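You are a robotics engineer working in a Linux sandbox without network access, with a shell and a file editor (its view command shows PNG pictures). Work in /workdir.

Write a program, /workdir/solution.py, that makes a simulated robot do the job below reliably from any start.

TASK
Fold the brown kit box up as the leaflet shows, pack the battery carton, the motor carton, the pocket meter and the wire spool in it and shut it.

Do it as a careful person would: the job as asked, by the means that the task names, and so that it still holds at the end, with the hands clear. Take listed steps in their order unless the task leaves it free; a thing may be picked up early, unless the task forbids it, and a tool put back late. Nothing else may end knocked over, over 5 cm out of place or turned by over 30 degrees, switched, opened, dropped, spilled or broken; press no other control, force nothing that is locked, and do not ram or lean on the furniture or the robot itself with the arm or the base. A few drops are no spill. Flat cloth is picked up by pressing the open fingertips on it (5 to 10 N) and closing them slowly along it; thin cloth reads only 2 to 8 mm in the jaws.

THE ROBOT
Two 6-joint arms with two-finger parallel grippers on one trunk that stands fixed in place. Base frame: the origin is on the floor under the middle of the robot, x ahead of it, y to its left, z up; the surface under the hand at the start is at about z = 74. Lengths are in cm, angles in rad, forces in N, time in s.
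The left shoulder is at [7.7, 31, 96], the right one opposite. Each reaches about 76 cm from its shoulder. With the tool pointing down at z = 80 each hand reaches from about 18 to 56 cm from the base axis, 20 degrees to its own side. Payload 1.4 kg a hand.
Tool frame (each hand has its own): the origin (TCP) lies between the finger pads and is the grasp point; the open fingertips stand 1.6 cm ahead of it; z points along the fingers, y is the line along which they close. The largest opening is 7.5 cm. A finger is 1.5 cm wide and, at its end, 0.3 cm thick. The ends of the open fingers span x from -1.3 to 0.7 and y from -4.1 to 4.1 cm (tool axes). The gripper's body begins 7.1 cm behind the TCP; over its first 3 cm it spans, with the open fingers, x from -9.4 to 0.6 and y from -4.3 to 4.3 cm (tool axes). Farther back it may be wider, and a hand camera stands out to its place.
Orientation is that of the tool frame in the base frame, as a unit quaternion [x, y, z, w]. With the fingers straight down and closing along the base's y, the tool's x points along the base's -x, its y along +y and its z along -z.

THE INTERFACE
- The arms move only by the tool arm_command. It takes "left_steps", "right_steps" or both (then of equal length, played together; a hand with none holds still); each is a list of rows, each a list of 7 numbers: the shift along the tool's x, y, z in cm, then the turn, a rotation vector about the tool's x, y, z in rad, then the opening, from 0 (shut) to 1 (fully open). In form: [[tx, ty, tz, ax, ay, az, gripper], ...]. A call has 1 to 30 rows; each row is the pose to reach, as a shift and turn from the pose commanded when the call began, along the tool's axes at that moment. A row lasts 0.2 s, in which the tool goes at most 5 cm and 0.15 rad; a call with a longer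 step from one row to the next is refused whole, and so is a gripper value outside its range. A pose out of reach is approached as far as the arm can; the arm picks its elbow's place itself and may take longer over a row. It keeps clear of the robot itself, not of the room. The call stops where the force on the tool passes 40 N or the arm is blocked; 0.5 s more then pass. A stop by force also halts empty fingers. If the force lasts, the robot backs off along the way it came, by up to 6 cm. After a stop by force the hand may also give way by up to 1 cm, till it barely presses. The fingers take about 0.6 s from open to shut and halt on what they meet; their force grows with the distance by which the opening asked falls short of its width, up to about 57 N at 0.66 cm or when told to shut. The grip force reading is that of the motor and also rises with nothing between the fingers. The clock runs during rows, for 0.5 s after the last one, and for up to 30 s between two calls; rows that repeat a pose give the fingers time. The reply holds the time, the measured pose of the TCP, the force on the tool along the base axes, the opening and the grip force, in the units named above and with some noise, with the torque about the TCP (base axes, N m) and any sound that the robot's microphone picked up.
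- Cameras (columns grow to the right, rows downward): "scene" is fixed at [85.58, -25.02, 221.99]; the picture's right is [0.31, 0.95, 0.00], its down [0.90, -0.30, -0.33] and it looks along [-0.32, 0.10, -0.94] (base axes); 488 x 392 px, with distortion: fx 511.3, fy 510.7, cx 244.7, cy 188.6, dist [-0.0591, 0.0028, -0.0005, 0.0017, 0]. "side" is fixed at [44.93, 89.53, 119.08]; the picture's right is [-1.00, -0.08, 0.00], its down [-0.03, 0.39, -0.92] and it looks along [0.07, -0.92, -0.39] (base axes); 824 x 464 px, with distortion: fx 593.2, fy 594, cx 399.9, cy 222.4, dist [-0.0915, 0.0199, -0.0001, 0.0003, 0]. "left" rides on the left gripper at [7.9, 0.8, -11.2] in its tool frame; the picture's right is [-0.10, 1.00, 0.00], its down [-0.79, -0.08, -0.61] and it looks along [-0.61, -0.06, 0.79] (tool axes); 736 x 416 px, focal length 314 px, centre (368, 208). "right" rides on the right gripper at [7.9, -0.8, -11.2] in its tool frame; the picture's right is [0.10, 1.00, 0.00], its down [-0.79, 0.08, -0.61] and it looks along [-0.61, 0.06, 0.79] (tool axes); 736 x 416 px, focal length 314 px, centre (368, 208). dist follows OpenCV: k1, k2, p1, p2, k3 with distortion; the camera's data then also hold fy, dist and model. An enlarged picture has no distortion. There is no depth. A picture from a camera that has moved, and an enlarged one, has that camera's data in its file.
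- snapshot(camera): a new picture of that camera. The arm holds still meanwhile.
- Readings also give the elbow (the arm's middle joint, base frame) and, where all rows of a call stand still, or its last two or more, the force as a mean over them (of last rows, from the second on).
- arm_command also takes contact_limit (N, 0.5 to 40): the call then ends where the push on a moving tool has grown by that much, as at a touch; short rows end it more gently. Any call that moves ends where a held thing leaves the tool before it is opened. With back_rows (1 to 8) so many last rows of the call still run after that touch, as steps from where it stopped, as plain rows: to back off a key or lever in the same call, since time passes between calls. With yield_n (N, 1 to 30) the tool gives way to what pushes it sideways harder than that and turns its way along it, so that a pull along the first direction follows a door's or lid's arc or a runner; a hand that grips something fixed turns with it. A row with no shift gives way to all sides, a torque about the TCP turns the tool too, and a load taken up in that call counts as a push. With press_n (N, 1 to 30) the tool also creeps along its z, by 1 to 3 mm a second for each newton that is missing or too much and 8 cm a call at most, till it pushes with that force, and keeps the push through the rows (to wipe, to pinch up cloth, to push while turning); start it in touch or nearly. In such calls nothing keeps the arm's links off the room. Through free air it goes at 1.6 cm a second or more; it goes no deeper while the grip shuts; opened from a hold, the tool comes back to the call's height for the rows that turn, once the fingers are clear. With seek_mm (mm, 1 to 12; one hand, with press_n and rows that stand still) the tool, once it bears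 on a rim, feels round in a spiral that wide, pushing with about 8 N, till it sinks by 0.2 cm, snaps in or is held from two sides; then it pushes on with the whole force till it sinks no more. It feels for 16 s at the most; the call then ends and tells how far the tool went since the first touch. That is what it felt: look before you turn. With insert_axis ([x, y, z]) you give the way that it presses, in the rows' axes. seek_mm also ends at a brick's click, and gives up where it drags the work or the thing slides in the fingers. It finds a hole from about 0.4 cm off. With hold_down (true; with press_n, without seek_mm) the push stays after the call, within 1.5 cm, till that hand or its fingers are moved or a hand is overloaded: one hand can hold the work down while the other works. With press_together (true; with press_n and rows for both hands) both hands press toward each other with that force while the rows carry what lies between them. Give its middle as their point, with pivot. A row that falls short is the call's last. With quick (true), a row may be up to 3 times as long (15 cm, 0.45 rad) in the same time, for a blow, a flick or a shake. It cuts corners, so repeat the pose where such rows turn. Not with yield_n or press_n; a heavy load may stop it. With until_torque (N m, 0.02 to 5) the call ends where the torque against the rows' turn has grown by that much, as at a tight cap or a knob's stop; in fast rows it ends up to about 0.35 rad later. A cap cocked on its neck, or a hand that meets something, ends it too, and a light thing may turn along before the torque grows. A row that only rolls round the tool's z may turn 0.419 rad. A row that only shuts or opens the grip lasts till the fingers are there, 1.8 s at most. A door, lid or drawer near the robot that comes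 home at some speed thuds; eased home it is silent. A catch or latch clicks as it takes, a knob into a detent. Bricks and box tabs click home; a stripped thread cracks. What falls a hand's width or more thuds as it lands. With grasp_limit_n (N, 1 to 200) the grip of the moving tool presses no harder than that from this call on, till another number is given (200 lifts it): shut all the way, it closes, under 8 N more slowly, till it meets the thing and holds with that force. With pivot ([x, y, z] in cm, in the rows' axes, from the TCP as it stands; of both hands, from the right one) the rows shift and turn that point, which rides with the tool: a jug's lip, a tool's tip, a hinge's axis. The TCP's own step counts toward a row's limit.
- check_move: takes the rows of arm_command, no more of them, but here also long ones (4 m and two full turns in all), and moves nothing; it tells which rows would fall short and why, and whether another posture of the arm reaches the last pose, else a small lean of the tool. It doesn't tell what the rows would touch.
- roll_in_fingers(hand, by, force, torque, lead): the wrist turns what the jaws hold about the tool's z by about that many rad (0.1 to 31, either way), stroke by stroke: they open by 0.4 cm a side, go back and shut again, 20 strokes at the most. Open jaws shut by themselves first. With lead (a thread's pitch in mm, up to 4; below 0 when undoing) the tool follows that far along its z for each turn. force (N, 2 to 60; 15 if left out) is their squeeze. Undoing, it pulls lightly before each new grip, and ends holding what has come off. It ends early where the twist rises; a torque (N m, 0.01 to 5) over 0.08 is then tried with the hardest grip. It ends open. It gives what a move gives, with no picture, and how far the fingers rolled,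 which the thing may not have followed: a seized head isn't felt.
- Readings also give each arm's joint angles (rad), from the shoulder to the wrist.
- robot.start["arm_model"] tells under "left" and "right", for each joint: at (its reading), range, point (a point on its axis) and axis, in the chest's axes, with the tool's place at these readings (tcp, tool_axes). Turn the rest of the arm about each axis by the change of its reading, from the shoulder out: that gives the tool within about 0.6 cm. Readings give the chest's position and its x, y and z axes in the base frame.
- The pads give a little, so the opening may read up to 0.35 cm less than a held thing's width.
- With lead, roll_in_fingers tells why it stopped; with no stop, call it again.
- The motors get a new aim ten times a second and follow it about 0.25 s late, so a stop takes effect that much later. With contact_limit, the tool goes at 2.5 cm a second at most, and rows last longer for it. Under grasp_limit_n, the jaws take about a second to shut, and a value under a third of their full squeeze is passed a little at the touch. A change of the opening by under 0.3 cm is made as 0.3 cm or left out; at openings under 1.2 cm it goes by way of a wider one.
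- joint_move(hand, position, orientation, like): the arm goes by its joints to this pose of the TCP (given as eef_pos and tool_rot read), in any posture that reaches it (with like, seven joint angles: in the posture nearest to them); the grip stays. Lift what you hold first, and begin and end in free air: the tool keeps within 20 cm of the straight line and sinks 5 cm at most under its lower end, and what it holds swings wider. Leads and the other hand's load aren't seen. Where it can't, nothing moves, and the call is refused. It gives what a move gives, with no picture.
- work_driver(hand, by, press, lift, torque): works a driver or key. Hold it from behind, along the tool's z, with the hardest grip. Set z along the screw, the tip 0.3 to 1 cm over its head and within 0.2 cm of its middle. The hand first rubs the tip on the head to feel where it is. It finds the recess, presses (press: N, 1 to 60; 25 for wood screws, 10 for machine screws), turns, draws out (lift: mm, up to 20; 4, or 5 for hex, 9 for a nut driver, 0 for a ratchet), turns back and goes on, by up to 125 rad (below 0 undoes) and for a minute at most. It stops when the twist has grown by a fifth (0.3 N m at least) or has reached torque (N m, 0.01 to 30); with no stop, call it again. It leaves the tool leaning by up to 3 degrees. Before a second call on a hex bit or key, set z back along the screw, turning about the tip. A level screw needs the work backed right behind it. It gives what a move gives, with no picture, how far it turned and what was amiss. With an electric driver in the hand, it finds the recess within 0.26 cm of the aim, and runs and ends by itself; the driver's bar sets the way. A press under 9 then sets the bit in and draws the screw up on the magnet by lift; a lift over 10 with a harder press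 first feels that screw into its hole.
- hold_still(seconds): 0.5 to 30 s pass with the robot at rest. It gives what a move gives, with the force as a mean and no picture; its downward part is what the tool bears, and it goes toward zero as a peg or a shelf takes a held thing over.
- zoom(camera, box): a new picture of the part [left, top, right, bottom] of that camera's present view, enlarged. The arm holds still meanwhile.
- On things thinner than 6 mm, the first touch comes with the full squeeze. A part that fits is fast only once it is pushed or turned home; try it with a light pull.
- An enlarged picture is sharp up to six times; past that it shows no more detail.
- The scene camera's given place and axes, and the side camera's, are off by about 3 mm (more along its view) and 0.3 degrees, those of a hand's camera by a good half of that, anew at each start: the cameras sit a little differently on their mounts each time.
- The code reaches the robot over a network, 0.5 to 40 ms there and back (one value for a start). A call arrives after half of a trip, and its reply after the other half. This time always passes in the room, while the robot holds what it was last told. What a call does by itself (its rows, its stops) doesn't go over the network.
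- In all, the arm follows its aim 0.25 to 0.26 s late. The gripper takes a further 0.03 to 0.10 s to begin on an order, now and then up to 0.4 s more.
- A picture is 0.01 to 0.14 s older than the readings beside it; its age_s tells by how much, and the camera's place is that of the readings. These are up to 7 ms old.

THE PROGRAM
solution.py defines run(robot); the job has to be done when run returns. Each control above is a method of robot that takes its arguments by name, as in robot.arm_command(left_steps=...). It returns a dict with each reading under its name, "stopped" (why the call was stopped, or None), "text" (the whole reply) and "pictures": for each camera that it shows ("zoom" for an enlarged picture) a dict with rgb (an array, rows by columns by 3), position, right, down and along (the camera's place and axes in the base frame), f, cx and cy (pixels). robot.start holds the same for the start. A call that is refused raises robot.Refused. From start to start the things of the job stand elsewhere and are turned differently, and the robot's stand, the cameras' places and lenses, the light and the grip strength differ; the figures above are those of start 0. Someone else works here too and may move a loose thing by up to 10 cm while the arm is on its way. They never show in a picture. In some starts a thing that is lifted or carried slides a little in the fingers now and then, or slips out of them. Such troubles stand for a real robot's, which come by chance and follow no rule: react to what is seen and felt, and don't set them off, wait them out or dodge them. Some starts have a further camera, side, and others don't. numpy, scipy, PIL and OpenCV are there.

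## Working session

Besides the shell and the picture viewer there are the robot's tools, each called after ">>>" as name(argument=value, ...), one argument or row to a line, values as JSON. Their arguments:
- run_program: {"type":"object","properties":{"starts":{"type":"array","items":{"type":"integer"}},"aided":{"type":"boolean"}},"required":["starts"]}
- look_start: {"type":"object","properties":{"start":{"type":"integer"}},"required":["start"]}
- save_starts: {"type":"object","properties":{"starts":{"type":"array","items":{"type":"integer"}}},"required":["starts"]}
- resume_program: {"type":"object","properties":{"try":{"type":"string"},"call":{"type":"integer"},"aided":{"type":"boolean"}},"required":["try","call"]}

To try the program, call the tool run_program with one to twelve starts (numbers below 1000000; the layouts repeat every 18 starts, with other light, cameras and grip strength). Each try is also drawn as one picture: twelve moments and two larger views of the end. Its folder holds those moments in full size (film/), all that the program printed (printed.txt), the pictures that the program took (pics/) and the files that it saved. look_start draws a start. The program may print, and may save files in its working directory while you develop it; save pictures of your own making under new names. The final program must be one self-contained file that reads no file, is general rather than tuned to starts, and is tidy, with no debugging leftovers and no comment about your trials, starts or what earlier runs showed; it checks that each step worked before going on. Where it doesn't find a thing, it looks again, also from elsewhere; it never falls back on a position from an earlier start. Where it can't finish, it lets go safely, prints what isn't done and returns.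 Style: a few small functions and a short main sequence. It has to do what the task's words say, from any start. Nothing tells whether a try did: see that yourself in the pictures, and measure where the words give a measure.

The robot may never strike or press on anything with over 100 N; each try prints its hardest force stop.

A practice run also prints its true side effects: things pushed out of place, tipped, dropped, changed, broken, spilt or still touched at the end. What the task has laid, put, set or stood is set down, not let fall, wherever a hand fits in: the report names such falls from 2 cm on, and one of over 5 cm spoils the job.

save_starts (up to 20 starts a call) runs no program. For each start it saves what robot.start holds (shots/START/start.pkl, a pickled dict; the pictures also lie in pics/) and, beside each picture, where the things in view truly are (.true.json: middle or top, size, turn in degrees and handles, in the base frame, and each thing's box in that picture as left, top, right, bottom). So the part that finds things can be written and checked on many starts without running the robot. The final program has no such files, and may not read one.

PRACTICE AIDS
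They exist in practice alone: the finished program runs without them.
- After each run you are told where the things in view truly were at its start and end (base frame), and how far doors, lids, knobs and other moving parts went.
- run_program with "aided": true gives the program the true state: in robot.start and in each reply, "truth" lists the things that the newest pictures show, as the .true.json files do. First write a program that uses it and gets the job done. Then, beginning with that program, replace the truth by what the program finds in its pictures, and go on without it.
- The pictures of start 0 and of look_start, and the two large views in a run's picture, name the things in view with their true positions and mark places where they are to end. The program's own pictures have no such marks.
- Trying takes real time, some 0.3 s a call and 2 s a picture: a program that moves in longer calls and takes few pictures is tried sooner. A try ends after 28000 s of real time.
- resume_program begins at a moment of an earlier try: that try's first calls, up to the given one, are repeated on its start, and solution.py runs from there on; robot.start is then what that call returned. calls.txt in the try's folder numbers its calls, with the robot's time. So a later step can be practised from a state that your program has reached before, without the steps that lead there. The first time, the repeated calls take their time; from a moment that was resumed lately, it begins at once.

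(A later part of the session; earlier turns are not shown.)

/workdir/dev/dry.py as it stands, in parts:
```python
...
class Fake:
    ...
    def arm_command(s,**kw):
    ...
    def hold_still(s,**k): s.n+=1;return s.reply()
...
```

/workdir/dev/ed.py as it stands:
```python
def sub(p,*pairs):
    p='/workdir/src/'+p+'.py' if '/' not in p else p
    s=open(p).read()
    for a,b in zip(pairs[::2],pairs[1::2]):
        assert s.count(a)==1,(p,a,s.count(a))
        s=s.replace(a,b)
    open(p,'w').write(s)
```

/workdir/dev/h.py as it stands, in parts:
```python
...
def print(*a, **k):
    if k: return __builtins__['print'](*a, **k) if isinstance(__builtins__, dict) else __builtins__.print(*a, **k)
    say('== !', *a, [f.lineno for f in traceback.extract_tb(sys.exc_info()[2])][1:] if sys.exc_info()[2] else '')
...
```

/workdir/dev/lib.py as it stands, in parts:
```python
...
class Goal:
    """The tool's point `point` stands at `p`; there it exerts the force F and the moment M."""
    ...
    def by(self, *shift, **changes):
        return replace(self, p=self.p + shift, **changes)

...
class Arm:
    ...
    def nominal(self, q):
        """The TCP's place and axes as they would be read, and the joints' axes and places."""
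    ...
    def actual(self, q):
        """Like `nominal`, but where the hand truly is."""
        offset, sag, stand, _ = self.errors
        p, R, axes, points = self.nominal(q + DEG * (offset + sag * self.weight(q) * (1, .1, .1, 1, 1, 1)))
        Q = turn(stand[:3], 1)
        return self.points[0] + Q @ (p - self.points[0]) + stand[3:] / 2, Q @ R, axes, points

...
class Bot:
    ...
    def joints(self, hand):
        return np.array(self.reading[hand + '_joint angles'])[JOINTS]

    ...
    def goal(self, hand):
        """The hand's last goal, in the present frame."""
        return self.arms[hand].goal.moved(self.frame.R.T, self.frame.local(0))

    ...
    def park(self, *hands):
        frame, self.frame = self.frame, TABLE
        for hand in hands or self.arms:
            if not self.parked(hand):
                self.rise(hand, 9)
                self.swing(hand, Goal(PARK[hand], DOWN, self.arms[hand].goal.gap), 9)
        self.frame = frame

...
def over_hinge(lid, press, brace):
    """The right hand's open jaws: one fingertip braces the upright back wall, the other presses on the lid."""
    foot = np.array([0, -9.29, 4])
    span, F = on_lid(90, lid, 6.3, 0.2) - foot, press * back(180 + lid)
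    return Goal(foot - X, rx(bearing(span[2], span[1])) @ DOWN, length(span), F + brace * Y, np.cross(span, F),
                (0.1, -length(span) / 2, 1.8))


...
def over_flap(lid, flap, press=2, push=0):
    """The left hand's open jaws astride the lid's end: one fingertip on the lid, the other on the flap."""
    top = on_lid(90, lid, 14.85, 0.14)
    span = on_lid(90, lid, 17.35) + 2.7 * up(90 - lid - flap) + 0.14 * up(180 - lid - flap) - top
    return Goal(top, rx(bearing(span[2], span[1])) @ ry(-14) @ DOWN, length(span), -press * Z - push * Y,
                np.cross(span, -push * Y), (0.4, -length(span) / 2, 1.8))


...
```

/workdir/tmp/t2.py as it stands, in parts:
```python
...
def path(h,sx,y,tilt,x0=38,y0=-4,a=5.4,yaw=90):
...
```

```bash
cd /workdir; python3 - <<'E'
import sys; sys.path.insert(0,'dev')
from ed import sub
sub('f_lid',"for flap in (96, 110)]","for flap in (100, 116)]","[over_flap(76, 110, 3, 2), over_flap(81, 110, 4, 2)]","[over_flap(76, 114, 3, 2), over_flap(81, 112, 4, 2)]",
"over_flap(82, 15, 4), over_hinge(56, 0, 2)","over_flap(82, 0, 3, 1), over_hinge(56, 0, 1)","[over_flap(87, 10, 5), over_flap(91, 10, 9)]","[over_flap(87, 0, 5), over_flap(91, 0, 9)]","[over_flap(91, 10, 0), over_flap(91, 10, 0).by(0, 2, 5)]","[over_flap(91, 0, 0), over_flap(91, 0, 0).by(0, 2, 5)]")
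E
./S 099_start41 fold_near_side 1 75 175
```

```text
== fold_near_side call 219 t=378
#223 raise_side:1048  |r g7.06 -7.4,5.9,7.2 e0.1,-0.1,0.2 F0,-1,0
#224 raise_side:1048  |r g7.06 -7.3,6.0,2.0 e0.2,0,0.2 F0,0,2
#225 pinch_side:1032  |r g7.06 -7.4,5.9,0.9 e0.2,-0.1,-0.2 F5,6,-3
#226 pinch_side:1033  |r g7.03 -7.6,5.6,0.2 e0,-0.4,-0.1 F-1,0,16
#227 pinch_side:1034  |r g4.63 -8.9,5.7,0.1 e-0.2,-0.3,-0.1 F-2,-1,16
#228 pinch_side:1035  |r g4.61 -9.1,5.6,0 e-0.2,-0.4,-0.3 F-2,0,25
#229 pinch_side:1036 RS=23 |r g4.51 -8.8,5.7,0.1 e0.1,-0.3,-0.1 F-6,-1,24
#230 pinch_side:1040 wait 
#231 pinch_side:1041 RS=7 |r g5.52 -9.0,5.8,0.3 e-0.2,-0.2,0 F1,1,7
#232 pinch_side:1032  B0.2,0,0.1 y-1 t0 |r g6.96 -7.7,5.8,0.7 e-0.2,-0.2,-0.4 F3,5,-4
#233 pinch_side:1033  B0.2,0,0 y-1 t0 |r g6.94 -7.7,5.8,0.2 e-0.2,-0.2,-0.1 F0,1,16
#234 pinch_side:1034  |r g4.66 -8.7,5.9,0.2 e0,-0.1,-0.1 F-1,0,15
#235 pinch_side:1035  |r g4.61 -8.9,5.8,0 e-0.1,-0.2,-0.2 F0,1,23
#236 pinch_side:1036 RS=32 |r g4.49 -8.5,5.9,0.2 e0.3,-0.1,-0.1 F-4,1,23
#237 pinch_side:1038 RS=50 |r g4.32 -8.5,6.0,0.2 e0.4,0,-0.1 F-7,0,19
#238 pinch_side:1040 wait 
#239 pinch_side:1041 RS=24 |r g5.40 -8.7,6.2,0.3 e0.1,0.2,0.1 F2,2,8
#240 raise_side:1054  |r g4.27 -9.0,6.0,0.1 e-0.1,0,-0.2 F-2,0,21
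#241 raise_side:1057 RS=89 |r g2.71 -7.8,6.9,0.6 e1.1,0.9,0.3 F2,4,13
#242 raise_side:1058 wait RS=130
#243 raise_side:1059 RS=69 |r g5.42 -8.5,6.4,0.3 e0.4,0.4,0 F1,2,8
#244 raise_side:1054  |r g2.35 -7.9,6.3,0.1 e1.0,0.3,-0.2 F-1,-1,20
#245 raise_side:1061  |r g3.41 -8.4,6.1,0.4 e0.5,0.1,0.1 F1,1,10
#246 raise_side:1062 RS=90 |r g0.19 -8.9,5.9,0.3 e-0.1,-0.1,0 F-1,0,15
#247 raise_side:1063 RS=120 B0.5,-0.1,0 y1 t0 |r g0.24 -8.0,6.0,0.2 e0.8,0,-0.1 F-12,-3,15
#248 raise_side:1064 wait  B0.5,-0.1,0 y1 t0
#249 raise_side:1065 RS=90 B0.4,-0.1,0 |r g0.22 -8.4,6.1,0.5 e0.5,0.1,0.2 F3,1,8
#250 carry_by_sid:1071 RS=87 B0.4,-0.2,0.1 |r g0.19 -8.4,6.3,0.6 e0.5,0.3,0 F1,0,-1
#251 carry_by_sid:1073  B0.3,-0.1,0.1 |r g0.19 -8.4,6.3,0.6 e0.5,0.3,0.1 F5,4,-4
#252 carry_by_sid:1074  B0.2,-0.2,0.1 |r g0.19 -8.6,6.2,0.6 e0.3,0.2,0 F3,2,0
#253 carry_by_sid:1074  B0,-0.3,0.1 |r g0.19 -8.7,6.1,0.6 e0.1,0.1,0 F0,1,0
#254 carry_by_sid:1075 RS=69 B0.2,-0.3,0 |r g3.05 -9.5,5.6,5.7 e-0.6,-0.4,-0.4 F0,-1,-4
== crease_near_side call 254 t=453
#258 crease_near_:1102  |r g3.94 -10.4,-3.8,6.4 e0.2,-0.3,-0.1 F0,-1,0
#259 crease_near_:1102  |r g3.94 -10.5,-3.6,3.0 e0.1,-0.1,0 F0,-1,2
#260 crease_near_:1103  |l g3.89 3.6,4.2,8.1 e0.1,0.2,0.1 F2,-1,0
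#261 crease_near_:1103  |l g3.89 3.7,4.1,1.7 e0.2,0.1,0.4 F-5,4,2
#262 crease_near_:1104  |l g3.89 3.0,4.7,-0.3 e-0.5,0.7,-0.6 F1,0,14
#263 crease_near_:1106 RS=134 B0.2,0,0 |r g1.66 -5.6,-3.6,2.5 e0.7,-0.1,0.2 F-5,0,4
#264 !!  row 3 (right hand): the held thing left the tool
#265 crease_near_:1106 RS=104 B3.3,-0.2,0 |l g3.89 3.2,4.8,-0.3 e-0.3,0.8,-0.6 F2,-1,15 |r g1.61 -4.2,-4.1,1.6 e1.5,-0.6,-0.6 F-6,1,5
#265 crease_near_:1106  B3.3,-0.2,0 |r g1.61 -4.2,-4.1,1.6 e1.5,-0.6,-0.6 F-6,1,5
#266 crease_near_:1106 RS=88 B3.4,-0.2,0 |r g1.61 -4.4,-4.8,0.5 e0.9,-1.3,-1.4 F-6,2,8
#267 crease_near_:1106  B3.4,-0.2,0 |r g1.58 -4.4,-4.9,0.4 e0.5,-1.4,-1.1 F-7,3,18
#268 crease_near_:1107 wait  B3.4,-0.2,0
#269 crease_near_:1108 RS=68 B3.4,-0.2,0 |r g3.02 -8.1,-3.7,6.0 e0.8,-0.2,-0.5 F0,-1,-2
#270 crease_near_:1109  B3.4,-0.2,0 |l g3.89 3.1,7.5,7.3 e-0.4,0.5,-1.0 F1,-1,-1
== fold_ears call 270 t=491
#276 slide_box:973  |r g7.44 -2.3,-4.2,6.7 e0.7,-0.2,0.2 F-1,-1,-0
#277 slide_box:973  |r g7.44 -1.9,-4.1,1.5 e1.1,-0.1,0.2 F0,0,2
#278 slide_box:974  B-1.6,0.8,0 |r g7.42 -4.2,-3.4,0.3 e2.2,-0.1,0 F4,-1,7
#279 slide_box:975  B-1.6,0.8,0 |r g7.44 -3.6,-3.5,0.4 e0.6,-0.1,0.1 F-8,-3,3
#283 slide_box:973  |r g7.44 -2.1,-4.2,6.7 e0.9,-0.2,0.2 F-8,-3,-0
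#284 slide_box:973  |r g7.44 -1.8,-4.0,1.5 e1.2,0,0.2 F0,0,1
#285 slide_box:974  B-0.4,0.2,0 y1 t0 |r g7.42 -2.8,-4.1,0.3 e2.0,-0.1,0 F4,-1,9
#286 slide_box:975  B-0.4,0.2,0 y1 t0 |r g7.44 -2.3,-4.2,0.4 e0.6,-0.1,0.1 F4,3,1
#290 fold_ear:1124  |l g4.51 9.1,5.1,6.0 e-0.2,0.6,-0.5 F-7,4,0
#291 fold_ear:1124  |l g4.51 9.0,5.1,0.7 e-0.3,0.6,-0.2 F-6,3,1
#292 fold_ear:1125 LS=86 B0.1,-0.1,0.1 y1 t0 |l g0.19 8.6,5.1,0.2 e-0.1,0.6,-0.1 F2,-1,12
#293 fold_ear:1126  B0.1,-0.1,0 y1 t0 |r g00 13.4,-11.7,7.4 e0.8,-0.2,0.9 F-3,0,-0
#294 fold_ear:1126  B0.1,-0.1,0.1 y1 t0 |r g00 13.7,-11.6,3.4 e1.1,-0.2,1.0 F4,1,0
#295 fold_ear:1127 LBE=172 B0,-0.1,0.1 y1 t0 |r g00 8.1,-5.3,3.3 e2.0,0.2,0.9 F-8,-2,1
#296 fold_ear:1128 wait  B0,-0.1,0.1 y1 t0
#297 fold_ear:1129 LBE=98 B0,-0.1,0 y1 t0 |r g00 6.0,-11.7,7.1 e0.7,-0.3,0.2 F7,1,-2
#298 fold_ear:1130  B0,-0.1,0.1 y1 t0 |l g0.19 8.7,5.0,0.4 e0,0.5,0.1 F-1,2,3
#299 fold_ear:1131 LS=68 B0,-0.1,0.1 y1 t0 |l g4.54 8.9,5.0,5.3 e-0.3,0.5,-1.0 F-1,0,-2
#305 fold_ear:1124  |l g4.54 -9.4,4.8,6.3 e-0.1,0.3,-0.2 F0,0,1
#306 fold_ear:1124  |l g4.54 -9.5,5.0,0.8 e-0.2,0.5,-0.1 F0,0,2
#307 fold_ear:1125 RS=88 B-0.4,-0.1,0.1 |l g0.19 -9.3,4.9,0.3 e-0.6,0.4,0 F-1,-1,12
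#308 fold_ear:1126  B-0.4,-0.1,0.1 |r g00 -11.8,-11.7,6.1 e0.9,-0.3,-0.4 F1,0,0
#309 fold_ear:1126  B-0.4,-0.1,0.1 |r g00 -11.6,-11.7,2.2 e1.0,-0.3,-0.2 F-1,0,1
#310 fold_ear:1127 RBE=148 B-0.4,0,0.1 y1 t0 |r g00 -6.0,-5.4,2.1 e0.1,0.1,-0.3 F-1,-1,-1
#311 fold_ear:1128 wait  B-0.4,0,0.1
#312 fold_ear:1129 RBE=84 B-0.4,0,0.1 |r g00 -4.8,-11.9,6.6 e0.6,-0.4,-0.3 F2,1,-4
```

```bash
cd /workdir; grep -h '!!' runs/099_*/log.txt runs/093_*/log.txt runs/094*/log.txt| cut -c1-420 | head -30; ls runs/099_start41; sed -n '262,267p' runs/099_start41/calls.txt | cut -c1-300; cat runs/094_start0/log.txt | cut -c1-400 | head -40; ls dev
```

```text
#376 !! ['heard: click, click'] None
#358 !! ['heard: click, click'] None
#182 !! ['stopped in row 3 (right hand): the force on the tool passed its limit at 40 N (the readings are from after the stop); the commanded pose is now the me'] stopped in row 3 (right hand): the force on the tool passed its limit at 40 N (the readings are from after the stop); the commanded pose is now the measured one
#264 !! ['stopped in row 3 (right hand): the held thing left the tool; the commanded pose is now the measured one'] stopped in row 3 (right hand): the held thing left the tool; the commanded pose is now the measured one
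#349 !! ['stopped in row 4 (left hand): the held thing left the tool; the commanded pose is now the measured one'] stopped in row 4 (left hand): the held thing left the tool; the commanded pose is now the measured one
#354 !! ['heard: click, click'] None
#354 !! ['stopped in row 4 (left hand): the held thing left the tool; the commanded pose is now the measured one'] stopped in row 4 (left hand): the held thing left the tool; the commanded pose is now the measured one
#359 !! ['heard: click, click'] None
#328 !! ['stopped in row 4 (left hand): the held thing left the tool; the commanded pose is now the measured one'] stopped in row 4 (left hand): the held thing left the tool; the commanded pose is now the measured one
#135 !! ['stopped in row 1 (left hand): the held thing left the tool; the commanded pose is now the measured one'] stopped in row 1 (left hand): the held thing left the tool; the commanded pose is now the measured one
#243 !! ['stopped in row 3 (right hand): the force on the tool passed its limit at 40 N (the readings are from after the stop); the commanded pose is now the me'] stopped in row 3 (right hand): the force on the tool passed its limit at 40 N (the readings are from after the stop); the commanded pose is now the measured one
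#324 !! ['stopped in row 2 (left hand): the force on the tool passed its limit at 40 N (the readings are from after the stop); the commanded pose is now the mea'] stopped in row 2 (left hand): the force on the tool passed its limit at 40 N (the readings are from after the stop); the commanded pose is now the measured one
#390 !! ['stopped in row 2 (right hand): the force on the tool passed its limit at 40 N (the readings are from after the stop); the commanded pose is now the me'] stopped in row 2 (right hand): the force on the tool passed its limit at 40 N (the readings are from after the stop); the commanded pose is now the measured one
#301 !! ['stopped in row 11 (right hand): the arm was blocked; the commanded pose is now the measured one'] stopped in row 11 (right hand): the arm was blocked; the commanded pose is now the measured one
#352 !! ['heard: thud, thud'] None
#224 !! ['stopped in row 3 (right hand): the force on the tool passed its limit at 40 N (the readings are from after the stop); the commanded pose is now the me'] stopped in row 3 (right hand): the force on the tool passed its limit at 40 N (the readings are from after the stop); the commanded pose is now the measured one
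calls.txt
film
film.png
log.txt
pics
pics.pkl
printed.txt
solution.py
stages.pkl
262 473.9 s arm_command
263 476.2 s arm_command
264 478.1 s arm_command
265 479.4 s arm_command
266 480.3 s arm_command
267 481.2 s arm_command
aik.py
base0.py
base1.py
base2.py
cals.py
clear.py
comp.py
dry.py
dry2.py
e1.py
e10.py
e11.py
e12.py
e2.py
e3.py
e4.py
e5.py
e6.py
e7.py
e8.py
e9.py
ed.py
f1.py
f2.py
f_lid_v100.py
feas.py
fitcal.py
fitcal2.py
g1.py
g2.py
g3.py
g4.py
g5.py
g6.py
g7.py
g8.py
h.py
h1.py
h2.py
h3.py
h4.py
i1.py
i2.py
i3.py
i4.py
j1.py
j2.py
j3.py
j4.py
k1.py
k2.py
k3.py
k4.py
kin.py
lib.py
outline.py
pre.py
ps.py
rec.py
t1.py
t2.py
t3.py
t4.py
t5.py
t6.py
t7.py
viz.py
w1.py
w2.py
w3.py
w4.py
x1.py
x2.pygrep: runs/094*/log.txt: No such file or directory
cat: runs/094_start0/log.txt: No such file or directory
```

```bash
cd /workdir; cat runs/094_start0/solution.py | head -60; cat runs/094_start0/printed.txt | cut -c1-300 | head -40; for r in 099_start41:182 ; do grep -A8 -B3 "^#182 !!" runs/099_start41/log.txt | cut -c1-200; done; for f in runs/099_*/log.txt runs/093_*/log.txt; do grep -H -A0 'left the tool' $f | cut -c1-80; done
```

```text
def run(robot):
    def show(t, r): print(t, r['stopped'], r['right_eef_pos'], r['right_contact_force'], r['left_eef_pos'], r['left_contact_force'])
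    r = robot.arm_command(right_steps=[[0,0,min(k,24),0,0,0,1] for k in range(1,29)]); show('press', r)
    r = robot.arm_command(left_steps=[[-k*0.3,-k*0.6,k,0,0,0,1] for k in range(1,21)]); show('left', r)
    r = robot.arm_command(left_steps=[[0,0,k*0.5,0,0,0,1] for k in range(1,31)]); show('left', r)
    r = robot.hold_still(seconds=1); show('wait', r)
    r = robot.arm_command(right_steps=[[0,0,-k,0,0,0,1] for k in range(1,11)]); show('right up 10', r)
press None [35.83, -16.69, 75.54] [-2.5, -0.5, 27.1] [27.47, 45.01, 98.04] [-1.4, 1.1, -0.3]
left None [35.84, -16.69, 75.54] [-0.8, -0.4, 25.7] [33.59, 33.07, 78.09] [-1.0, -0.2, 0.9]
left stopped in row 17 (left hand): the force on the tool passed its limit at 44 N (the readings are from after the stop); the commanded pose is now the measured one [35.55, -16.81, 75.99] [1.2, 1.3, 1.3] [33.08, 32.98, 75.59] [-0.8, -0.2, 1.1]
wait None [36.0, -16.62, 75.9] [1.0, 0.1, 1.1] [33.3, 33.02, 75.53] [-0.5, -0.9, 4.2]
right up 10 None [35.88, -16.73, 85.24] [-1.0, -0.1, -0.5] [33.3, 33.02, 75.52] [-1.1, -0.4, 3.6]
#179 fold_far_.raise_side:1048  |r g7.20 7.6,-4.1,7.3 e0.0,-0.1,0.3 F7,1,0
#180 fold_far_.raise_side:1048  |r g7.20 7.8,-4.2,2.0 e0.2,-0.2,0.3 F-1,-0,2
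#181 <genexpr>.pinch_side:1032  |r g7.20 7.6,-4.0,1.2 e0.1,0.0,0.2 F-5,-2,-1
#182 !! ['stopped in row 3 (right hand): the force on the tool passed its limit at 40 N (the readings are from after the stop); the commanded pose is now the me'] stopped in row 3 (right hand): the fo
#183 <genexpr>.pinch_side:1033  |l g5.40 -14.3,60.5,20.0 e0.0,0.1,0.0 F0,2,0 |r g6.86 7.5,-4.2,0.1 e0.0,-0.2,-0.2 F-4,-0,15
#183 <genexpr>.pinch_side:1033  |r g6.86 7.5,-4.2,0.1 e0.0,-0.2,-0.2 F-4,-0,15
#184 <genexpr>.pinch_side:1034  B0.4,0.1,0.0 y-1 t0 |r g4.63 9.1,-4.2,0.0 e0.3,-0.2,-0.3 F0,-0,15
#185 <genexpr>.pinch_side:1035  B0.4,0.1,0.0 y-1 t0 |r g4.58 9.1,-4.2,-0.2 e0.3,-0.2,-0.4 F-1,0,22
#186 <genexpr>.pinch_side:1036  B0.5,0.1,0.0 y-1 t0 |r g3.70 8.6,-4.3,0.0 e-0.2,-0.3,-0.3 F-0,-0,19
#187 <genexpr>.pinch_side:1041  B0.5,0.1,0.0 y-1 t0 |r g5.40 9.3,-4.2,0.2 e0.4,-0.2,-0.1 F-4,-1,7
#188 <genexpr>.pinch_side:1032  B0.4,0.1,0.1 y-1 t0 |r g6.98 7.6,-3.9,1.2 e0.1,0.1,0.1 F-14,-5,1
#189 <genexpr>.pinch_side:1033  B0.4,0.1,0.0 y-1 t0 |r g6.96 7.4,-4.2,0.0 e-0.1,-0.2,-0.2 F4,1,16
runs/099_start41/log.txt:#264 !! ['stopped in row 3 (right hand): the held thing
runs/099_start42/log.txt:#349 !! ['stopped in row 4 (left hand): the held thing 
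runs/099_start45/log.txt:#354 !! ['stopped in row 4 (left hand): the held thing 
runs/093_start19/log.txt:#328 !! ['stopped in row 4 (left hand): the held thing 
runs/093_start20/log.txt:#135 !! ['stopped in row 1 (left hand): the held thing 
```

```bash
cd /workdir; cat > solution.py <<'E'
import numpy as np
from scipy.spatial.transform import Rotation as Ro
def run(robot):
    def show(t, r): print(t, r['time_s'], r['stopped'] and r['stopped'][:60], r['right_eef_pos'], r['right_tool_rot'], r['right_contact_force'], r['right_finger_gap'], r['left_eef_pos'])
    cmd = {}
    def pose(r): return np.array(r['right_eef_pos']), Ro.from_quat(r['right_tool_rot'])
    def go(p, R, n=25, g=1):
        p0, R0 = cmd['c']; d = R0.inv().apply(np.array(p) - p0); w = (R0.inv() * R).as_rotvec()
        r = robot.arm_command(right_steps=[[*(d * k / n), *(w * k / n), g] for k in range(1, n + 1)]); cmd['c'] = np.array(p, float), R
        return r
    def jm(r):
        r2 = robot.joint_move(hand='right', position=r['right_eef_pos'], orientation=r['right_tool_rot'], like=r['right_joint angles']); cmd['c'] = pose(r); return r2
    r = robot.start; cmd['c'] = pose(r); D = Ro.from_quat([0, 1, 0, 0]); T = Ro.from_euler('x', 0.5) * D
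    def probe(t):
        go((33, -10, 85), D); show(t + ' A', go((25, -50, 92), D)); show(t + ' B', go((42, 0, 85), D))
    probe('base')
    for mode in ('reading', 'jm', 'reading', 'jm'):
        go((36, -16, 80), T, g=0.3); r = go((36, -13, 62), T, 20, g=0.3); show('press', r)
        if not r['stopped']: r = go((36, -13, 55), T, 10, g=0.3); show('press', r)
        if mode == 'jm':
            try: r = jm(r); show('jm', r); print(r['text'][:200])
            except robot.Refused as e: print('refused', e); cmd['c'] = pose(r)
        else: cmd['c'] = pose(r)
        go(cmd['c'][0] + (0, 0, 6), cmd['c'][1], 6)
        probe(mode)
    r = robot.hold_still(seconds=1); show('w', r); show('jm', jm(r)); probe('free jm')
E
```

```text
(no output)
```

>>> run_program(
  starts=[0],
  aided=true,
)

```text
start 0: the program ran to its end; ended at 144 s after 34 calls; force stops 4, the hardest at 40 N; side effects: none; picture: runs/103_start0/film.png
truly, at the start (base frame, cm): brown kit box middle [41.7, -27.0, 74.1], turned -170.0 degrees; battery carton middle [42.9, 27.7, 74.8], turned 105.0 degrees; brown kit box inside top [41.7, -27.2, 74.3], turned -170.0 degrees; motor carton middle [42.5, 6.3, 75.1], turned 75.0 degrees; pocket meter middle [68.8, 7.2, 75.0], turned -96.0 degrees; wire spool middle [46.1, 16.0, 75.0], turned -116.0 degrees; brown kit box front wall middle [39.8, -15.6, 74.1], turned to -0.0 degrees (shut 90.0, open 0.0); brown kit box wall top middle [39.3, -12.9, 74.1], turned to -0.0 degrees (shut 90.0, open 0.0); brown kit box right front ear middle [28.9, -17.3, 74.1], turned to -0.0 degrees (shut 90.0, open 0.0); brown kit box inner wall middle [38.9, -10.2, 74.1], turned to 0.0 degrees (shut 90.0, open 0.0); brown kit box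 right side middle [30.8, -28.9, 74.1], turned to 0.0 degrees (shut 90.0, open 0.0); brown kit box left front ear middle [50.6, -13.6, 74.1], turned to -0.0 degrees (shut 90.0, open 0.0); brown kit box left side middle [52.6, -25.2, 74.1], turned to 0.0 degrees (shut 90.0, open 0.0); brown kit box back wall middle [43.7, -38.4, 74.1], turned to -0.0 degrees (shut 90.0, open 0.0); brown kit box right back ear middle [32.8, -40.2, 74.1], turned to 0.0 degrees (shut 90.0, open 0.0); brown kit box left back ear middle [54.5, -36.5, 74.1], turned to 0.0 degrees (shut 90.0, open 0.0)
truly, at the end (base frame, cm): brown kit box middle [43.2, -19.7, 74.1], turned -177.0 degrees; battery carton middle [42.9, 27.7, 74.8], turned 105.0 degrees; brown kit box inside top [43.2, -19.9, 74.3], turned -177.0 degrees; motor carton middle [42.5, 6.3, 75.1], turned 75.0 degrees; pocket meter middle [68.8, 7.2, 75.0], turned -96.0 degrees; wire spool middle [46.1, 16.0, 75.0], turned -116.0 degrees; brown kit box inner wall middle [42.3, -2.7, 74.2], turned to 0.1 degrees (shut 90.0, open 0.0); brown kit box wall top middle [42.4, -5.4, 74.2], turned to 0.4 degrees (shut 90.0, open 0.0); brown kit box front wall middle [42.6, -8.1, 74.2], turned to 0.2 degrees (shut 90.0, open 0.0); brown kit box left front ear middle [53.6, -7.4, 74.2], turned to 0.2 degrees (shut 90.0, open 0.0); brown kit box right front ear middle [31.5, -8.6, 74.2], turned to 0.2 degrees (shut 90.0, open 0.0); brown kit box left side middle [54.3, -19.1, 74.2], turned to 0.3 degrees (shut 90.0, open 0.0); brown kit box right side middle [32.2, -20.3, 74.2], turned to 0.4 degrees (shut 90.0, open 0.0); brown kit box back wall middle [43.9, -31.3, 74.1], turned to -0.0 degrees (shut 90.0, open 0.0); brown kit box left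 back ear middle [54.9, -30.6, 74.2], turned to 0.4 degrees (shut 90.0, open 0.0); brown kit box right back ear middle [32.8, -31.8, 74.2], turned to 0.1 degrees (shut 90.0, open 0.0)
truly, parts that move: brown kit box front wall turns from 90 (shut) to 0 (open) degrees: -0 at the start, -0 to 0.2 on the way, 0.2 at the end; brown kit box wall top turns from 90 (shut) to 0 (open) degrees: -0 at the start, -0 to 0.4 on the way, 0.4 at the end; brown kit box right front ear turns from 90 (shut) to 0 (open) degrees: -0 at the start, -0 to 0.2 on the way, 0.2 at the end; brown kit box inner wall turns from 90 (shut) to 0 (open) degrees: 0 at the start, 0 to 0.1 on the way, 0.1 at the end; brown kit box right side turns from 90 (shut) to 0 (open) degrees: 0 at the start, 0 to 0.4 on the way, 0.4 at the end; brown kit box left front ear turns from 90 (shut) to 0 (open) degrees: -0 at the start, -0 to 0.2 on the way, 0.2 at the end; brown kit box left side turns from 90 (shut) to 0 (open) degrees: 0 at the start, 0 to 0.3 on the way, 0.3 at the end; brown kit box back wall turns from 90 (shut) to 0 (open) degrees: -0 at the start, -0.1 to -0 on the way, -0 at the end
] 2.3 [27.48, 45.02, 98.05]
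reading A 38.5 None [25.1, -49.86, 91.88] [-0.004, 1.0, -0.02, 0.018] [-1.0, 2.1, -0.6] 7.49 [27.48, 45.02, 98.05]
reading B 44.0 None [41.99, 0.12, 83.6] [-0.003, 1.0, -0.012, 0.018] [-7.5, -5.8, -0.8] 7.49 [27.48, 45.03, 98.05]
press 52.4 stopped in row 12 (right hand): the force on the tool passed [36.67, -13.81, 76.17] [0.031, 0.953, 0.299, -0.021] [0.8, -1.1, 1.3] 2.27 [27.48, 45.03, 98.05]
jm 53.1 None [36.65, -13.85, 76.22] [0.031, 0.953, 0.3, -0.022] [-0.8, -0.1, 0.3] 2.27 [27.48, 45.03, 98.05]
time_s: 53.1
left_eef_pos: [27.48, 45.03, 98.05]
left_tool_rot: [-0.001, 1.0, 0.007, 0.001]
left_contact_force: [-0.2, 0.1, 0.3]
left_moment: [0.06, -0.03, 0.01]
left_finger_gap: 7.49
left_finger_forc
jm A 65.9 None [24.95, -50.07, 92.02] [-0.002, 1.0, -0.004, -0.001] [-4.5, 5.0, -1.3] 7.49 [27.49, 45.02, 98.05]
jm B 71.5 None [42.11, 0.1, 85.06] [-0.001, 1.0, 0.005, 0.0] [-9.8, -7.7, -2.2] 7.49 [27.48, 45.03, 98.05]
press 79.7 stopped in row 11 (right hand): the force on the tool passed [36.6, -13.95, 76.29] [0.023, 0.956, 0.292, -0.014] [1.5, -1.5, 0.9] 2.27 [27.48, 45.03, 98.05]
reading A 92.5 None [25.07, -49.82, 92.02] [-0.003, 1.0, -0.014, 0.006] [0.5, 2.0, -0.3] 7.49 [27.49, 45.02, 98.06]
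reading B 98.0 None [41.92, 0.3, 84.37] [-0.003, 1.0, -0.005, 0.006] [-8.3, -6.8, -1.3] 7.49 [27.48, 45.03, 98.06]
press 106.3 stopped in row 12 (right hand): the force on the tool passed [36.52, -13.96, 76.12] [0.026, 0.955, 0.295, -0.016] [2.5, -3.1, 2.3] 2.23 [27.48, 45.04, 98.06]
jm 107.1 None [36.52, -13.98, 76.17] [0.026, 0.954, 0.297, -0.017] [-0.2, 0.9, 0.4] 2.27 [27.48, 45.03, 98.06]
time_s: 107.1
left_eef_pos: [27.48, 45.03, 98.06]
left_tool_rot: [-0.001, 1.0, 0.007, 0.001]
left_contact_force: [0.0, 0.0, -1.0]
left_moment: [-0.01, 0.02, -0.01]
left_finger_gap: 7.49
left_finger_fo
jm A 119.9 None [24.87, -50.0, 91.97] [0.001, 1.0, -0.003, -0.003] [-2.1, 1.8, -1.0] 7.49 [27.48, 45.03, 98.06]
jm B 125.4 None [42.08, 0.11, 84.91] [0.001, 1.0, 0.006, 0.0] [-8.3, -6.6, -1.2] 7.49 [27.48, 45.03, 98.06]
w 126.9 None [42.1, 0.12, 84.93] [0.001, 1.0, 0.006, 0.0] [-3.0, -3.4, 0.1] 7.49 [27.48, 45.03, 98.06]
jm 127.7 None [42.08, 0.12, 84.82] [0.002, 1.0, 0.007, -0.001] [2.4, 2.0, 0.3] 7.49 [27.48, 45.03, 98.06]
free jm A 138.7 None [24.82, -50.1, 92.04] [0.001, 1.0, -0.003, -0.003] [-2.0, 2.7, -1.1] 7.49 [27.48, 45.03, 98.06]
free jm B 144.3 None [42.14, 0.14, 85.14] [0.001, 1.0, 0.006, -0.001] [-9.3, -7.2, -1.1] 7.49 [27.48, 45.03, 98.06]
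```

```bash
cd /workdir; cut -c1-220 runs/103_start0/printed.txt
```

```text
base A 11.1 None [25.01, -50.06, 92.03] [0.001, 1.0, -0.004, -0.002] [-2.2, 2.0, -1.2] 7.49 [27.48, 45.02, 98.04]
base B 16.6 None [42.02, 0.16, 85.19] [0.001, 1.0, 0.005, -0.001] [-11.9, -9.3, -1.8] 7.49 [27.47, 45.03, 98.04]
press 25.7 stopped in row 15 (right hand): the force on the tool passed [36.41, -11.7, 76.19] [0.05, 0.93, 0.361, -0.052] [0.2, -0.6, 2.5] 2.3 [27.48, 45.02, 98.05]
reading A 38.5 None [25.1, -49.86, 91.88] [-0.004, 1.0, -0.02, 0.018] [-1.0, 2.1, -0.6] 7.49 [27.48, 45.02, 98.05]
reading B 44.0 None [41.99, 0.12, 83.6] [-0.003, 1.0, -0.012, 0.018] [-7.5, -5.8, -0.8] 7.49 [27.48, 45.03, 98.05]
press 52.4 stopped in row 12 (right hand): the force on the tool passed [36.67, -13.81, 76.17] [0.031, 0.953, 0.299, -0.021] [0.8, -1.1, 1.3] 2.27 [27.48, 45.03, 98.05]
jm 53.1 None [36.65, -13.85, 76.22] [0.031, 0.953, 0.3, -0.022] [-0.8, -0.1, 0.3] 2.27 [27.48, 45.03, 98.05]
time_s: 53.1
left_eef_pos: [27.48, 45.03, 98.05]
left_tool_rot: [-0.001, 1.0, 0.007, 0.001]
left_contact_force: [-0.2, 0.1, 0.3]
left_moment: [0.06, -0.03, 0.01]
left_finger_gap: 7.49
left_finger_forc
jm A 65.9 None [24.95, -50.07, 92.02] [-0.002, 1.0, -0.004, -0.001] [-4.5, 5.0, -1.3] 7.49 [27.49, 45.02, 98.05]
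jm B 71.5 None [42.11, 0.1, 85.06] [-0.001, 1.0, 0.005, 0.0] [-9.8, -7.7, -2.2] 7.49 [27.48, 45.03, 98.05]
press 79.7 stopped in row 11 (right hand): the force on the tool passed [36.6, -13.95, 76.29] [0.023, 0.956, 0.292, -0.014] [1.5, -1.5, 0.9] 2.27 [27.48, 45.03, 98.05]
reading A 92.5 None [25.07, -49.82, 92.02] [-0.003, 1.0, -0.014, 0.006] [0.5, 2.0, -0.3] 7.49 [27.49, 45.02, 98.06]
reading B 98.0 None [41.92, 0.3, 84.37] [-0.003, 1.0, -0.005, 0.006] [-8.3, -6.8, -1.3] 7.49 [27.48, 45.03, 98.06]
press 106.3 stopped in row 12 (right hand): the force on the tool passed [36.52, -13.96, 76.12] [0.026, 0.955, 0.295, -0.016] [2.5, -3.1, 2.3] 2.23 [27.48, 45.04, 98.06]
jm 107.1 None [36.52, -13.98, 76.17] [0.026, 0.954, 0.297, -0.017] [-0.2, 0.9, 0.4] 2.27 [27.48, 45.03, 98.06]
time_s: 107.1
left_eef_pos: [27.48, 45.03, 98.06]
left_tool_rot: [-0.001, 1.0, 0.007, 0.001]
left_contact_force: [0.0, 0.0, -1.0]
left_moment: [-0.01, 0.02, -0.01]
left_finger_gap: 7.49
left_finger_fo
jm A 119.9 None [24.87, -50.0, 91.97] [0.001, 1.0, -0.003, -0.003] [-2.1, 1.8, -1.0] 7.49 [27.48, 45.03, 98.06]
jm B 125.4 None [42.08, 0.11, 84.91] [0.001, 1.0, 0.006, 0.0] [-8.3, -6.6, -1.2] 7.49 [27.48, 45.03, 98.06]
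w 126.9 None [42.1, 0.12, 84.93] [0.001, 1.0, 0.006, 0.0] [-3.0, -3.4, 0.1] 7.49 [27.48, 45.03, 98.06]
jm 127.7 None [42.08, 0.12, 84.82] [0.002, 1.0, 0.007, -0.001] [2.4, 2.0, 0.3] 7.49 [27.48, 45.03, 98.06]
free jm A 138.7 None [24.82, -50.1, 92.04] [0.001, 1.0, -0.003, -0.003] [-2.0, 2.7, -1.1] 7.49 [27.48, 45.03, 98.06]
free jm B 144.3 None [42.14, 0.14, 85.14] [0.001, 1.0, 0.006, -0.001] [-9.3, -7.2, -1.1] 7.49 [27.48, 45.03, 98.06]
```

```bash
cd /workdir; python3 - <<'E'
import sys; sys.path.insert(0,'dev')
from ed import sub
sub('a_core','''        """After a stop both commands are where the hands stand. Go on if only card slid off a pad, or a pad jolted."""''','''        """Go on after a stop if only card slid off a pad, or a pad jolted."""''',
'''        for h, arm in self.arms.items():
            arm.q = arm.sent = self.joints(h)
            arm.goal = Goal(*arm.actual(arm.q)[:2], arm.goal.gap, point=(0, 0, 0))
''','''        for h in self.arms:
            self.command_anew(h)
''',
'''    def swing(self, hand, goal, floor=0):''','''    def command_anew(self, hand):
        """Rows count from the commanded pose, which a stop changes: set it to where the hand stands."""
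        arm = self.arms[hand]
        arm.q = arm.sent = self.joints(hand)
        arm.goal = Goal(*arm.actual(arm.q)[:2], arm.goal.gap, point=(0, 0, 0))
        p, R = arm.nominal(arm.q)[:2]
        with suppress(self.robot.Refused):
            self.reading = self.robot.joint_move(hand=hand, position=p.tolist(), like=self.reading[hand + '_joint angles'],
                                                 orientation=Rotation.from_matrix(R).as_quat().tolist())

    def swing(self, hand, goal, floor=0):''',
'''            with suppress(Trouble):
                self.park(hand)
''','''            with suppress(Trouble):
                self.park(hand)
        self.command_anew(hand)
''')
E
for d in runs/099_* runs/093_*; do echo $d; grep -E "^#[0-9]+ crease_ne" $d/log.txt | sed -n '6,11p' | sed -E 's/^(#[0-9]+) [a-z_<>]+\.[a-z_]+:[0-9]+/\1/; s/ F.*//' | cut -c1-90 | tr '\n' ';'; echo; done
```

```text
runs/099_start36

runs/099_start39

runs/099_start40

runs/099_start41

runs/099_start42

runs/099_start45

runs/093_start18

runs/093_start19

runs/093_start20

runs/093_start21

runs/093_start27

runs/093_start28
```

```bash
cd /workdir; ./S 099_start40 pack 1 90 175 | grep -E "==|@" ; ./S 099_start36 clear_table 1 120 175 | grep -E "==|@"; ./S 099_start40 clear_table 1 130 150 | grep -E "==|@" | head -30
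```

```text
== pack call 422 t=864
#435 go:911  batt@48.0,29.4,3.3 y-179 t0 |l g5.16 47.7,29.6,3.3 e-0.3,0,-0.8 F6,0,-3
#436 go:911  batt@46.4,21.2,6.5 y-179 t0 |l g5.16 46.0,21.5,6.6 e-0.2,0.1,-0.9 F-3,0,-2
#437 go:911  batt@42.4,2.9,6.9 y-180 t0 |l g5.16 42.0,3.1,7.0 e-0.3,0.2,-0.4 F-5,4,-0
#438 go:911  batt@42.6,2.7,1.1 y-179 t0 |l g5.16 42.3,2.9,1.2 e-0.1,0,-0.2 F-3,2,2
#452 go:911  moto@54.7,29.6,3.4 y0 t1 |l g5.44 54.7,29.9,3.4 e-0.2,-0.1,-0.7 F-8,1,-0
#453 go:911  moto@49.2,21.7,6.8 y91 t1 |l g5.44 49.0,21.9,7.0 e0.1,0.2,-0.5 F0,1,-1
#454 go:911  moto@35.7,3.1,6.5 y90 t1 |l g5.44 35.5,3.3,6.9 e0,0.4,-0.6 F-1,2,-2
#455 go:911  moto@35.9,2.9,1.4 y90 t1 |l g5.44 35.6,3.0,1.6 e0.1,0.1,0.2 F-6,5,4
#469 go:911  pock@34.2,30,3.8 y-4 t0 |l g3.36 33.9,30.2,4.0 e0,0.2,-0.2 F6,0,-3
#470 go:911  pock@37.5,21.6,6.4 y1 t1 |l g3.32 37.2,21.7,7.2 e-0.1,0.2,-0.3 F5,0,-3
#471 go:911  pock@42.6,9.4,6.7 y0 t2 |l g3.32 42.2,9.6,7.4 e-0.1,0.2,-0.1 F8,-3,-1
#472 go:911  pock@42.7,9.3,1.4 y1 t1 |l g3.32 42.3,9.5,2.0 e0,0.1,0.6 F-2,1,5
== ! pack: there is no way to move the wire spool [1404, 871]
== ! pack: there is no way to move the wire spool [1404, 871]
== ! pack: there is no way to move the wire spool [1404, 871]
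== ! pack: there is no way to move the wire spool [1404, 871]
== FAIL pack GivenUp()  [('attempt', 1494)]
== END BW=30 FW=89 IW=92 LBE=88 LFE=90 LLWg=86 LS=89 L=10 LF=65 RBE=92 RFE=90 RLWg=86 RS=89 WT=88
== clear_table call 113 t=0
#122 go:911  batt@42.8,27.6,3.2 y104 t0 |l g5.17 42.8,27.6,3.5 e-0.3,0,-0.7 F0,0,-2
#123 go:911  batt@47.9,29.6,3.6 y180 t1 |l g5.17 47.9,29.8,3.9 e-0.1,-0.2,-0.3 F-6,0,-0
#124 go:911  batt@47.8,29.7,0.8 y-180 t1 |l g5.17 47.8,29.8,1.0 e-0.2,-0.2,-0.2 F-10,-2,4
#137 go:911  wire@46.2,15.9,3.4 y-116 t1 |l g4.10 46.1,16.1,3.4 e-0.2,0.1,-0.7 F1,-1,-1
#138 go:911  wire@41.0,29.9,3.6 y-104 t1 |l g4.10 40.9,30,3.5 e-0.1,0,-0.7 F3,-1,-1
#139 go:911  wire@40.9,29.9,1.0 y-104 t0 |l g4.10 40.9,30.1,0.9 e-0.1,0.1,-0.2 F-2,1,3
#152 go:911  moto@42.3,6.4,3.6 y76 t1 |l g3.15 42.4,6.3,3.6 e-0.3,0.1,-0.5 F-3,3,-2
#153 go:911  moto@33.8,29.8,4.1 y180 t1 |l g3.15 33.9,29.8,3.9 e-0.1,-0.2,-0.3 F-4,0,-0
#154 go:911  moto@33.7,29.8,1.1 y180 t0 |l g3.15 34.0,29.9,0.8 e0,-0.1,-0.3 F4,0,1
== ! clear_table: there is no way to move the pocket meter [959, 871]
== ! clear_table: there is no way to move the pocket meter [959, 871]
== ! clear_table: there is no way to move the pocket meter [959, 871]
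== ! clear_table: there is no way to move the pocket meter [959, 871]
== FAIL clear_table GivenUp()  [('attempt', 1494)]
== END BW=0 FW=0 IW=0 LBE=0 LFE=0 LLWg=0 LS=0 L=0 LF=0 RBE=0 RFE=0 RLWg=0 RS=0 WT=-0
== clear_table call 108 t=0
#116 grasp:905  batt@30.4,23.7,0.8 y165 t0 |l g5.16 30.1,24.0,1.0 e-0.3,0,-0.2 F-3,3,1
#117 go:911  batt@30.4,23.6,3.6 y164 t0 |l g5.16 30.1,24.0,3.9 e-0.3,0,-0.3 F5,-2,-3
#118 go:911  batt@48.2,29.6,3.8 y-180 t0 |l g5.16 47.7,30,3.8 e-0.3,0,-0.4 F-9,1,0
#119 go:911  batt@48.2,29.6,0.8 y-180 t0 |l g5.16 47.8,29.7,0.7 e-0.2,-0.3,-0.4 F-1,1,2
#125 move_item:883  wire@24.1,8.0,1.0 y-76 t0 |l g7.28 28.7,13.0,7.8 e-0.1,0.1,0.2 F0,3,-0
#138 go:911  wire@23.9,8.1,3.7 y-76 t0 |l g4.08 24.0,8.1,3.6 e0,0.1,-0.5 F-4,4,0
#139 go:911  wire@40.9,29.8,3.9 y-9 t1 |l g4.08 41.0,30.1,4.1 e0,0.1,-0.1 F4,-1,-2
#140 go:911  wire@41.0,29.8,1.1 y-9 t1 |l g4.08 41.2,29.9,1.2 e0.2,-0.1,0.1 F2,0,3
#153 go:911  pock@37.9,15.8,3.9 y-69 t0 |l g3.36 37.9,16.2,3.8 e-0.1,0.2,-0.3 F-4,2,-1
#154 go:911  pock@34.1,29.7,4.2 y-1 t1 |l g3.36 33.9,29.9,4.0 e-0.1,-0.1,-0.2 F2,-1,-1
#155 go:911  pock@34.3,29.9,1.2 y-1 t1 |l g3.36 34.2,30,1.0 e0.2,0,-0.1 F-2,0,2
#156 carry:922  pock@34.2,29.8,1.0 y-1 t0 |l g4.56 33.9,30,0.9 e-0.1,0,-0.2 F1,0,-0
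#169 go:911  moto@47.2,11.4,3.8 y-11 t0 |l g3.16 47.2,11.6,4.1 e-0.2,-0.1,-0.1 F1,1,-1
#170 go:911  moto@55.0,29.7,4.2 y1 t0 |l g3.16 54.9,29.9,4.2 e-0.1,-0.1,0 F-13,0,0
#171 go:911  moto@55.0,29.7,1.1 |l g3.16 54.9,29.9,1.1 e-0.1,-0.1,-0.1 F1,-1,1
== fold_far_side call 176 t=0
== fold_near_side call 214 t=372
== crease_near_side call 248 t=450
== fold_ears call 263 t=487
```

```bash
cd /workdir; for d in runs/099_* runs/093_*; do echo -n "$d "; grep -E "^#[0-9]+ [a-z_]+\.crease_ne" $d/log.txt | sed -n '6,11p' | sed -E 's/^(#[0-9]+) [a-z_<>]+\.[a-z_]+:[0-9]+//; s/ F.*//; s/ y-?[0-9] t0//; s/B[-0-9.,]+//' | cut -c1-90 | tr '\n' ';'; echo; done; grep -n "def over" -B12 -A14 dev/i*.py dev/j*.py dev/h[1-4].py dev/g*.py | grep -n -i "gap\|#" | head -20
```

```text
runs/099_start36 
runs/099_start39  RS=134 |r g1.62 -5.4,-3.5,2.5 e0.8,0.0,0.2; RBE=-7 RFE=-7 RS=139 |r g1.64 -5.2,-3.6,2.3 e0.5,-0.1,0.2; RBE=-18 RFE=-18 RS=143 |r g1.71 -5.2,-3.7,1.9 e0.1,-0.2,0.0; RBE=-26 RFE=-26 RS=146 |r g1.79 -5.2,-3.7,1.7 e-0.2,-0.2,0.2; wait RBE=-28 RFE=-28; RBE=-12 RFE=-12 RS=86 |r g3.02 -9.0,-3.6,6.4 e-0.2,-0.1,-0.2;
runs/099_start40  RS=131 |r g1.64 -5.6,-3.7,2.6 e0.6,-0.2,0.3; RBE=-5 RFE=-5 RS=137 |r g1.64 -5.4,-3.7,2.3 e0.3,-0.2,0.1; RBE=-13 RFE=-13 RS=141 |r g1.68 -5.6,-3.8,1.8 e-0.3,-0.3,-0.1; RBE=-22 RFE=-22 RS=144 |r g1.76 -5.6,-3.8,1.5 e-0.6,-0.3,0.0; wait ; RBE=-10 RFE=-10 RS=85 |r g3.04 -9.0,-3.4,6.3 e-0.1,0.1,-0.3;
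runs/099_start41  RS=134  |r g1.66 -5.6,-3.6,2.5 e0.7,-0.1,0.2; RS=104  |l g3.89 3.2,4.8,-0.3 e-0.3,0.8,-0.6;   |r g1.61 -4.2,-4.1,1.6 e1.5,-0.6,-0.6; RS=88  |r g1.61 -4.4,-4.8,0.5 e0.9,-1.3,-1.4;   |r g1.58 -4.4,-4.9,0.4 e0.5,-1.4,-1.1; wait  ;
runs/099_start42  RS=132 |r g1.69 -5.7,-3.5,2.5 e0.6,0.0,0.3; RBE=-6 RFE=-6 RS=138 |r g1.69 -5.4,-3.6,2.3 e0.3,-0.1,0.2; RBE=-17 RFE=-17 RS=143 |r g1.69 -5.3,-3.7,1.9 e0.0,-0.2,0.0; RBE=-28 RFE=-28 RS=147 |r g1.77 -5.2,-3.7,1.7 e-0.3,-0.2,0.2; wait RBE=-56 RFE=-56 RS=154; RBE=-26 RFE=-26 RS=89 |r g2.96 -9.1,-3.6,6.2 e-0.2,-0.1,-0.3;
runs/099_start45  RS=133 |r g1.65 -5.9,-3.4,2.5 e0.3,0.1,0.2; RBE=-6 RFE=-6 RS=138 |r g1.65 -5.6,-3.5,2.3 e0.1,0.0,0.1; RBE=-15 RFE=-15 RS=142 |r g1.70 -5.5,-3.6,2.0 e-0.2,-0.1,0.1; RBE=-24 RFE=-24 RS=146 |r g1.78 -5.5,-3.6,1.7 e-0.6,-0.1,0.1; wait RBE=-28 RFE=-28; RBE=-12 RFE=-12 RS=86 |r g2.94 -9.2,-3.6,6.4 e-0.3,-0.1,-0.2;
runs/093_start18 
runs/093_start19  RS=134 |r g1.70 -5.7,-3.5,2.5 e0.6,0.0,0.3; RBE=-6 RFE=-6 RS=138 |r g1.70 -5.5,-3.6,2.3 e0.2,-0.1,0.1; RBE=-16 RFE=-16 RS=142 |r g1.70 -5.5,-3.6,1.9 e-0.2,-0.1,0.0; RBE=-20 RFE=-20 RS=144 |r g1.73 -5.4,-3.7,1.8 e-0.4,-0.2,0.3; wait RBE=-26 RFE=-26; RBE=-10 RFE=-10 RS=86 |r g3.02 -8.9,-3.5,6.4 e0.0,0.0,-0.1;
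runs/093_start20  RS=132 |r g1.64 -5.9,-3.3,2.3 e0.3,0.2,0.0; RBE=-2 RFE=-2 RS=136 |r g1.72 -5.7,-3.4,2.1 e0.0,0.1,-0.1; RBE=-8 RFE=-8 RS=139 |r g1.76 -5.5,-3.5,2.0 e-0.2,0.0,0.1; RBE=-16 RFE=-16 RS=142 |r g1.79 -5.4,-3.5,1.7 e-0.4,0.0,0.2; wait RBE=-26 RFE=-26 RS=146; RBE=-10 RFE=-10 RS=85 |r g2.85 -8.9,-3.3,6.0 e-0.1,0.2,-0.5;
runs/093_start21 
runs/093_start27 
runs/093_start28  RS=135 |r g1.65 -5.6,-3.4,2.4 e0.6,0.1,0.2; RBE=-6 RFE=-6 RS=138 |r g1.65 -5.5,-3.5,2.2 e0.2,0.0,0.0; RBE=-16 RFE=-16 RS=142 |r g1.65 -5.4,-3.5,1.9 e0.0,0.0,0.0; RBE=-27 RFE=-28 RS=147 |r g1.65 -5.3,-3.5,1.6 e-0.3,0.0,0.1; wait RBE=-71 RFE=-71 RS=159; RBE=-37 RFE=-37 RS=92 |r g3.00 -9.1,-3.7,6.5 e-0.2,-0.2,-0.1;
```

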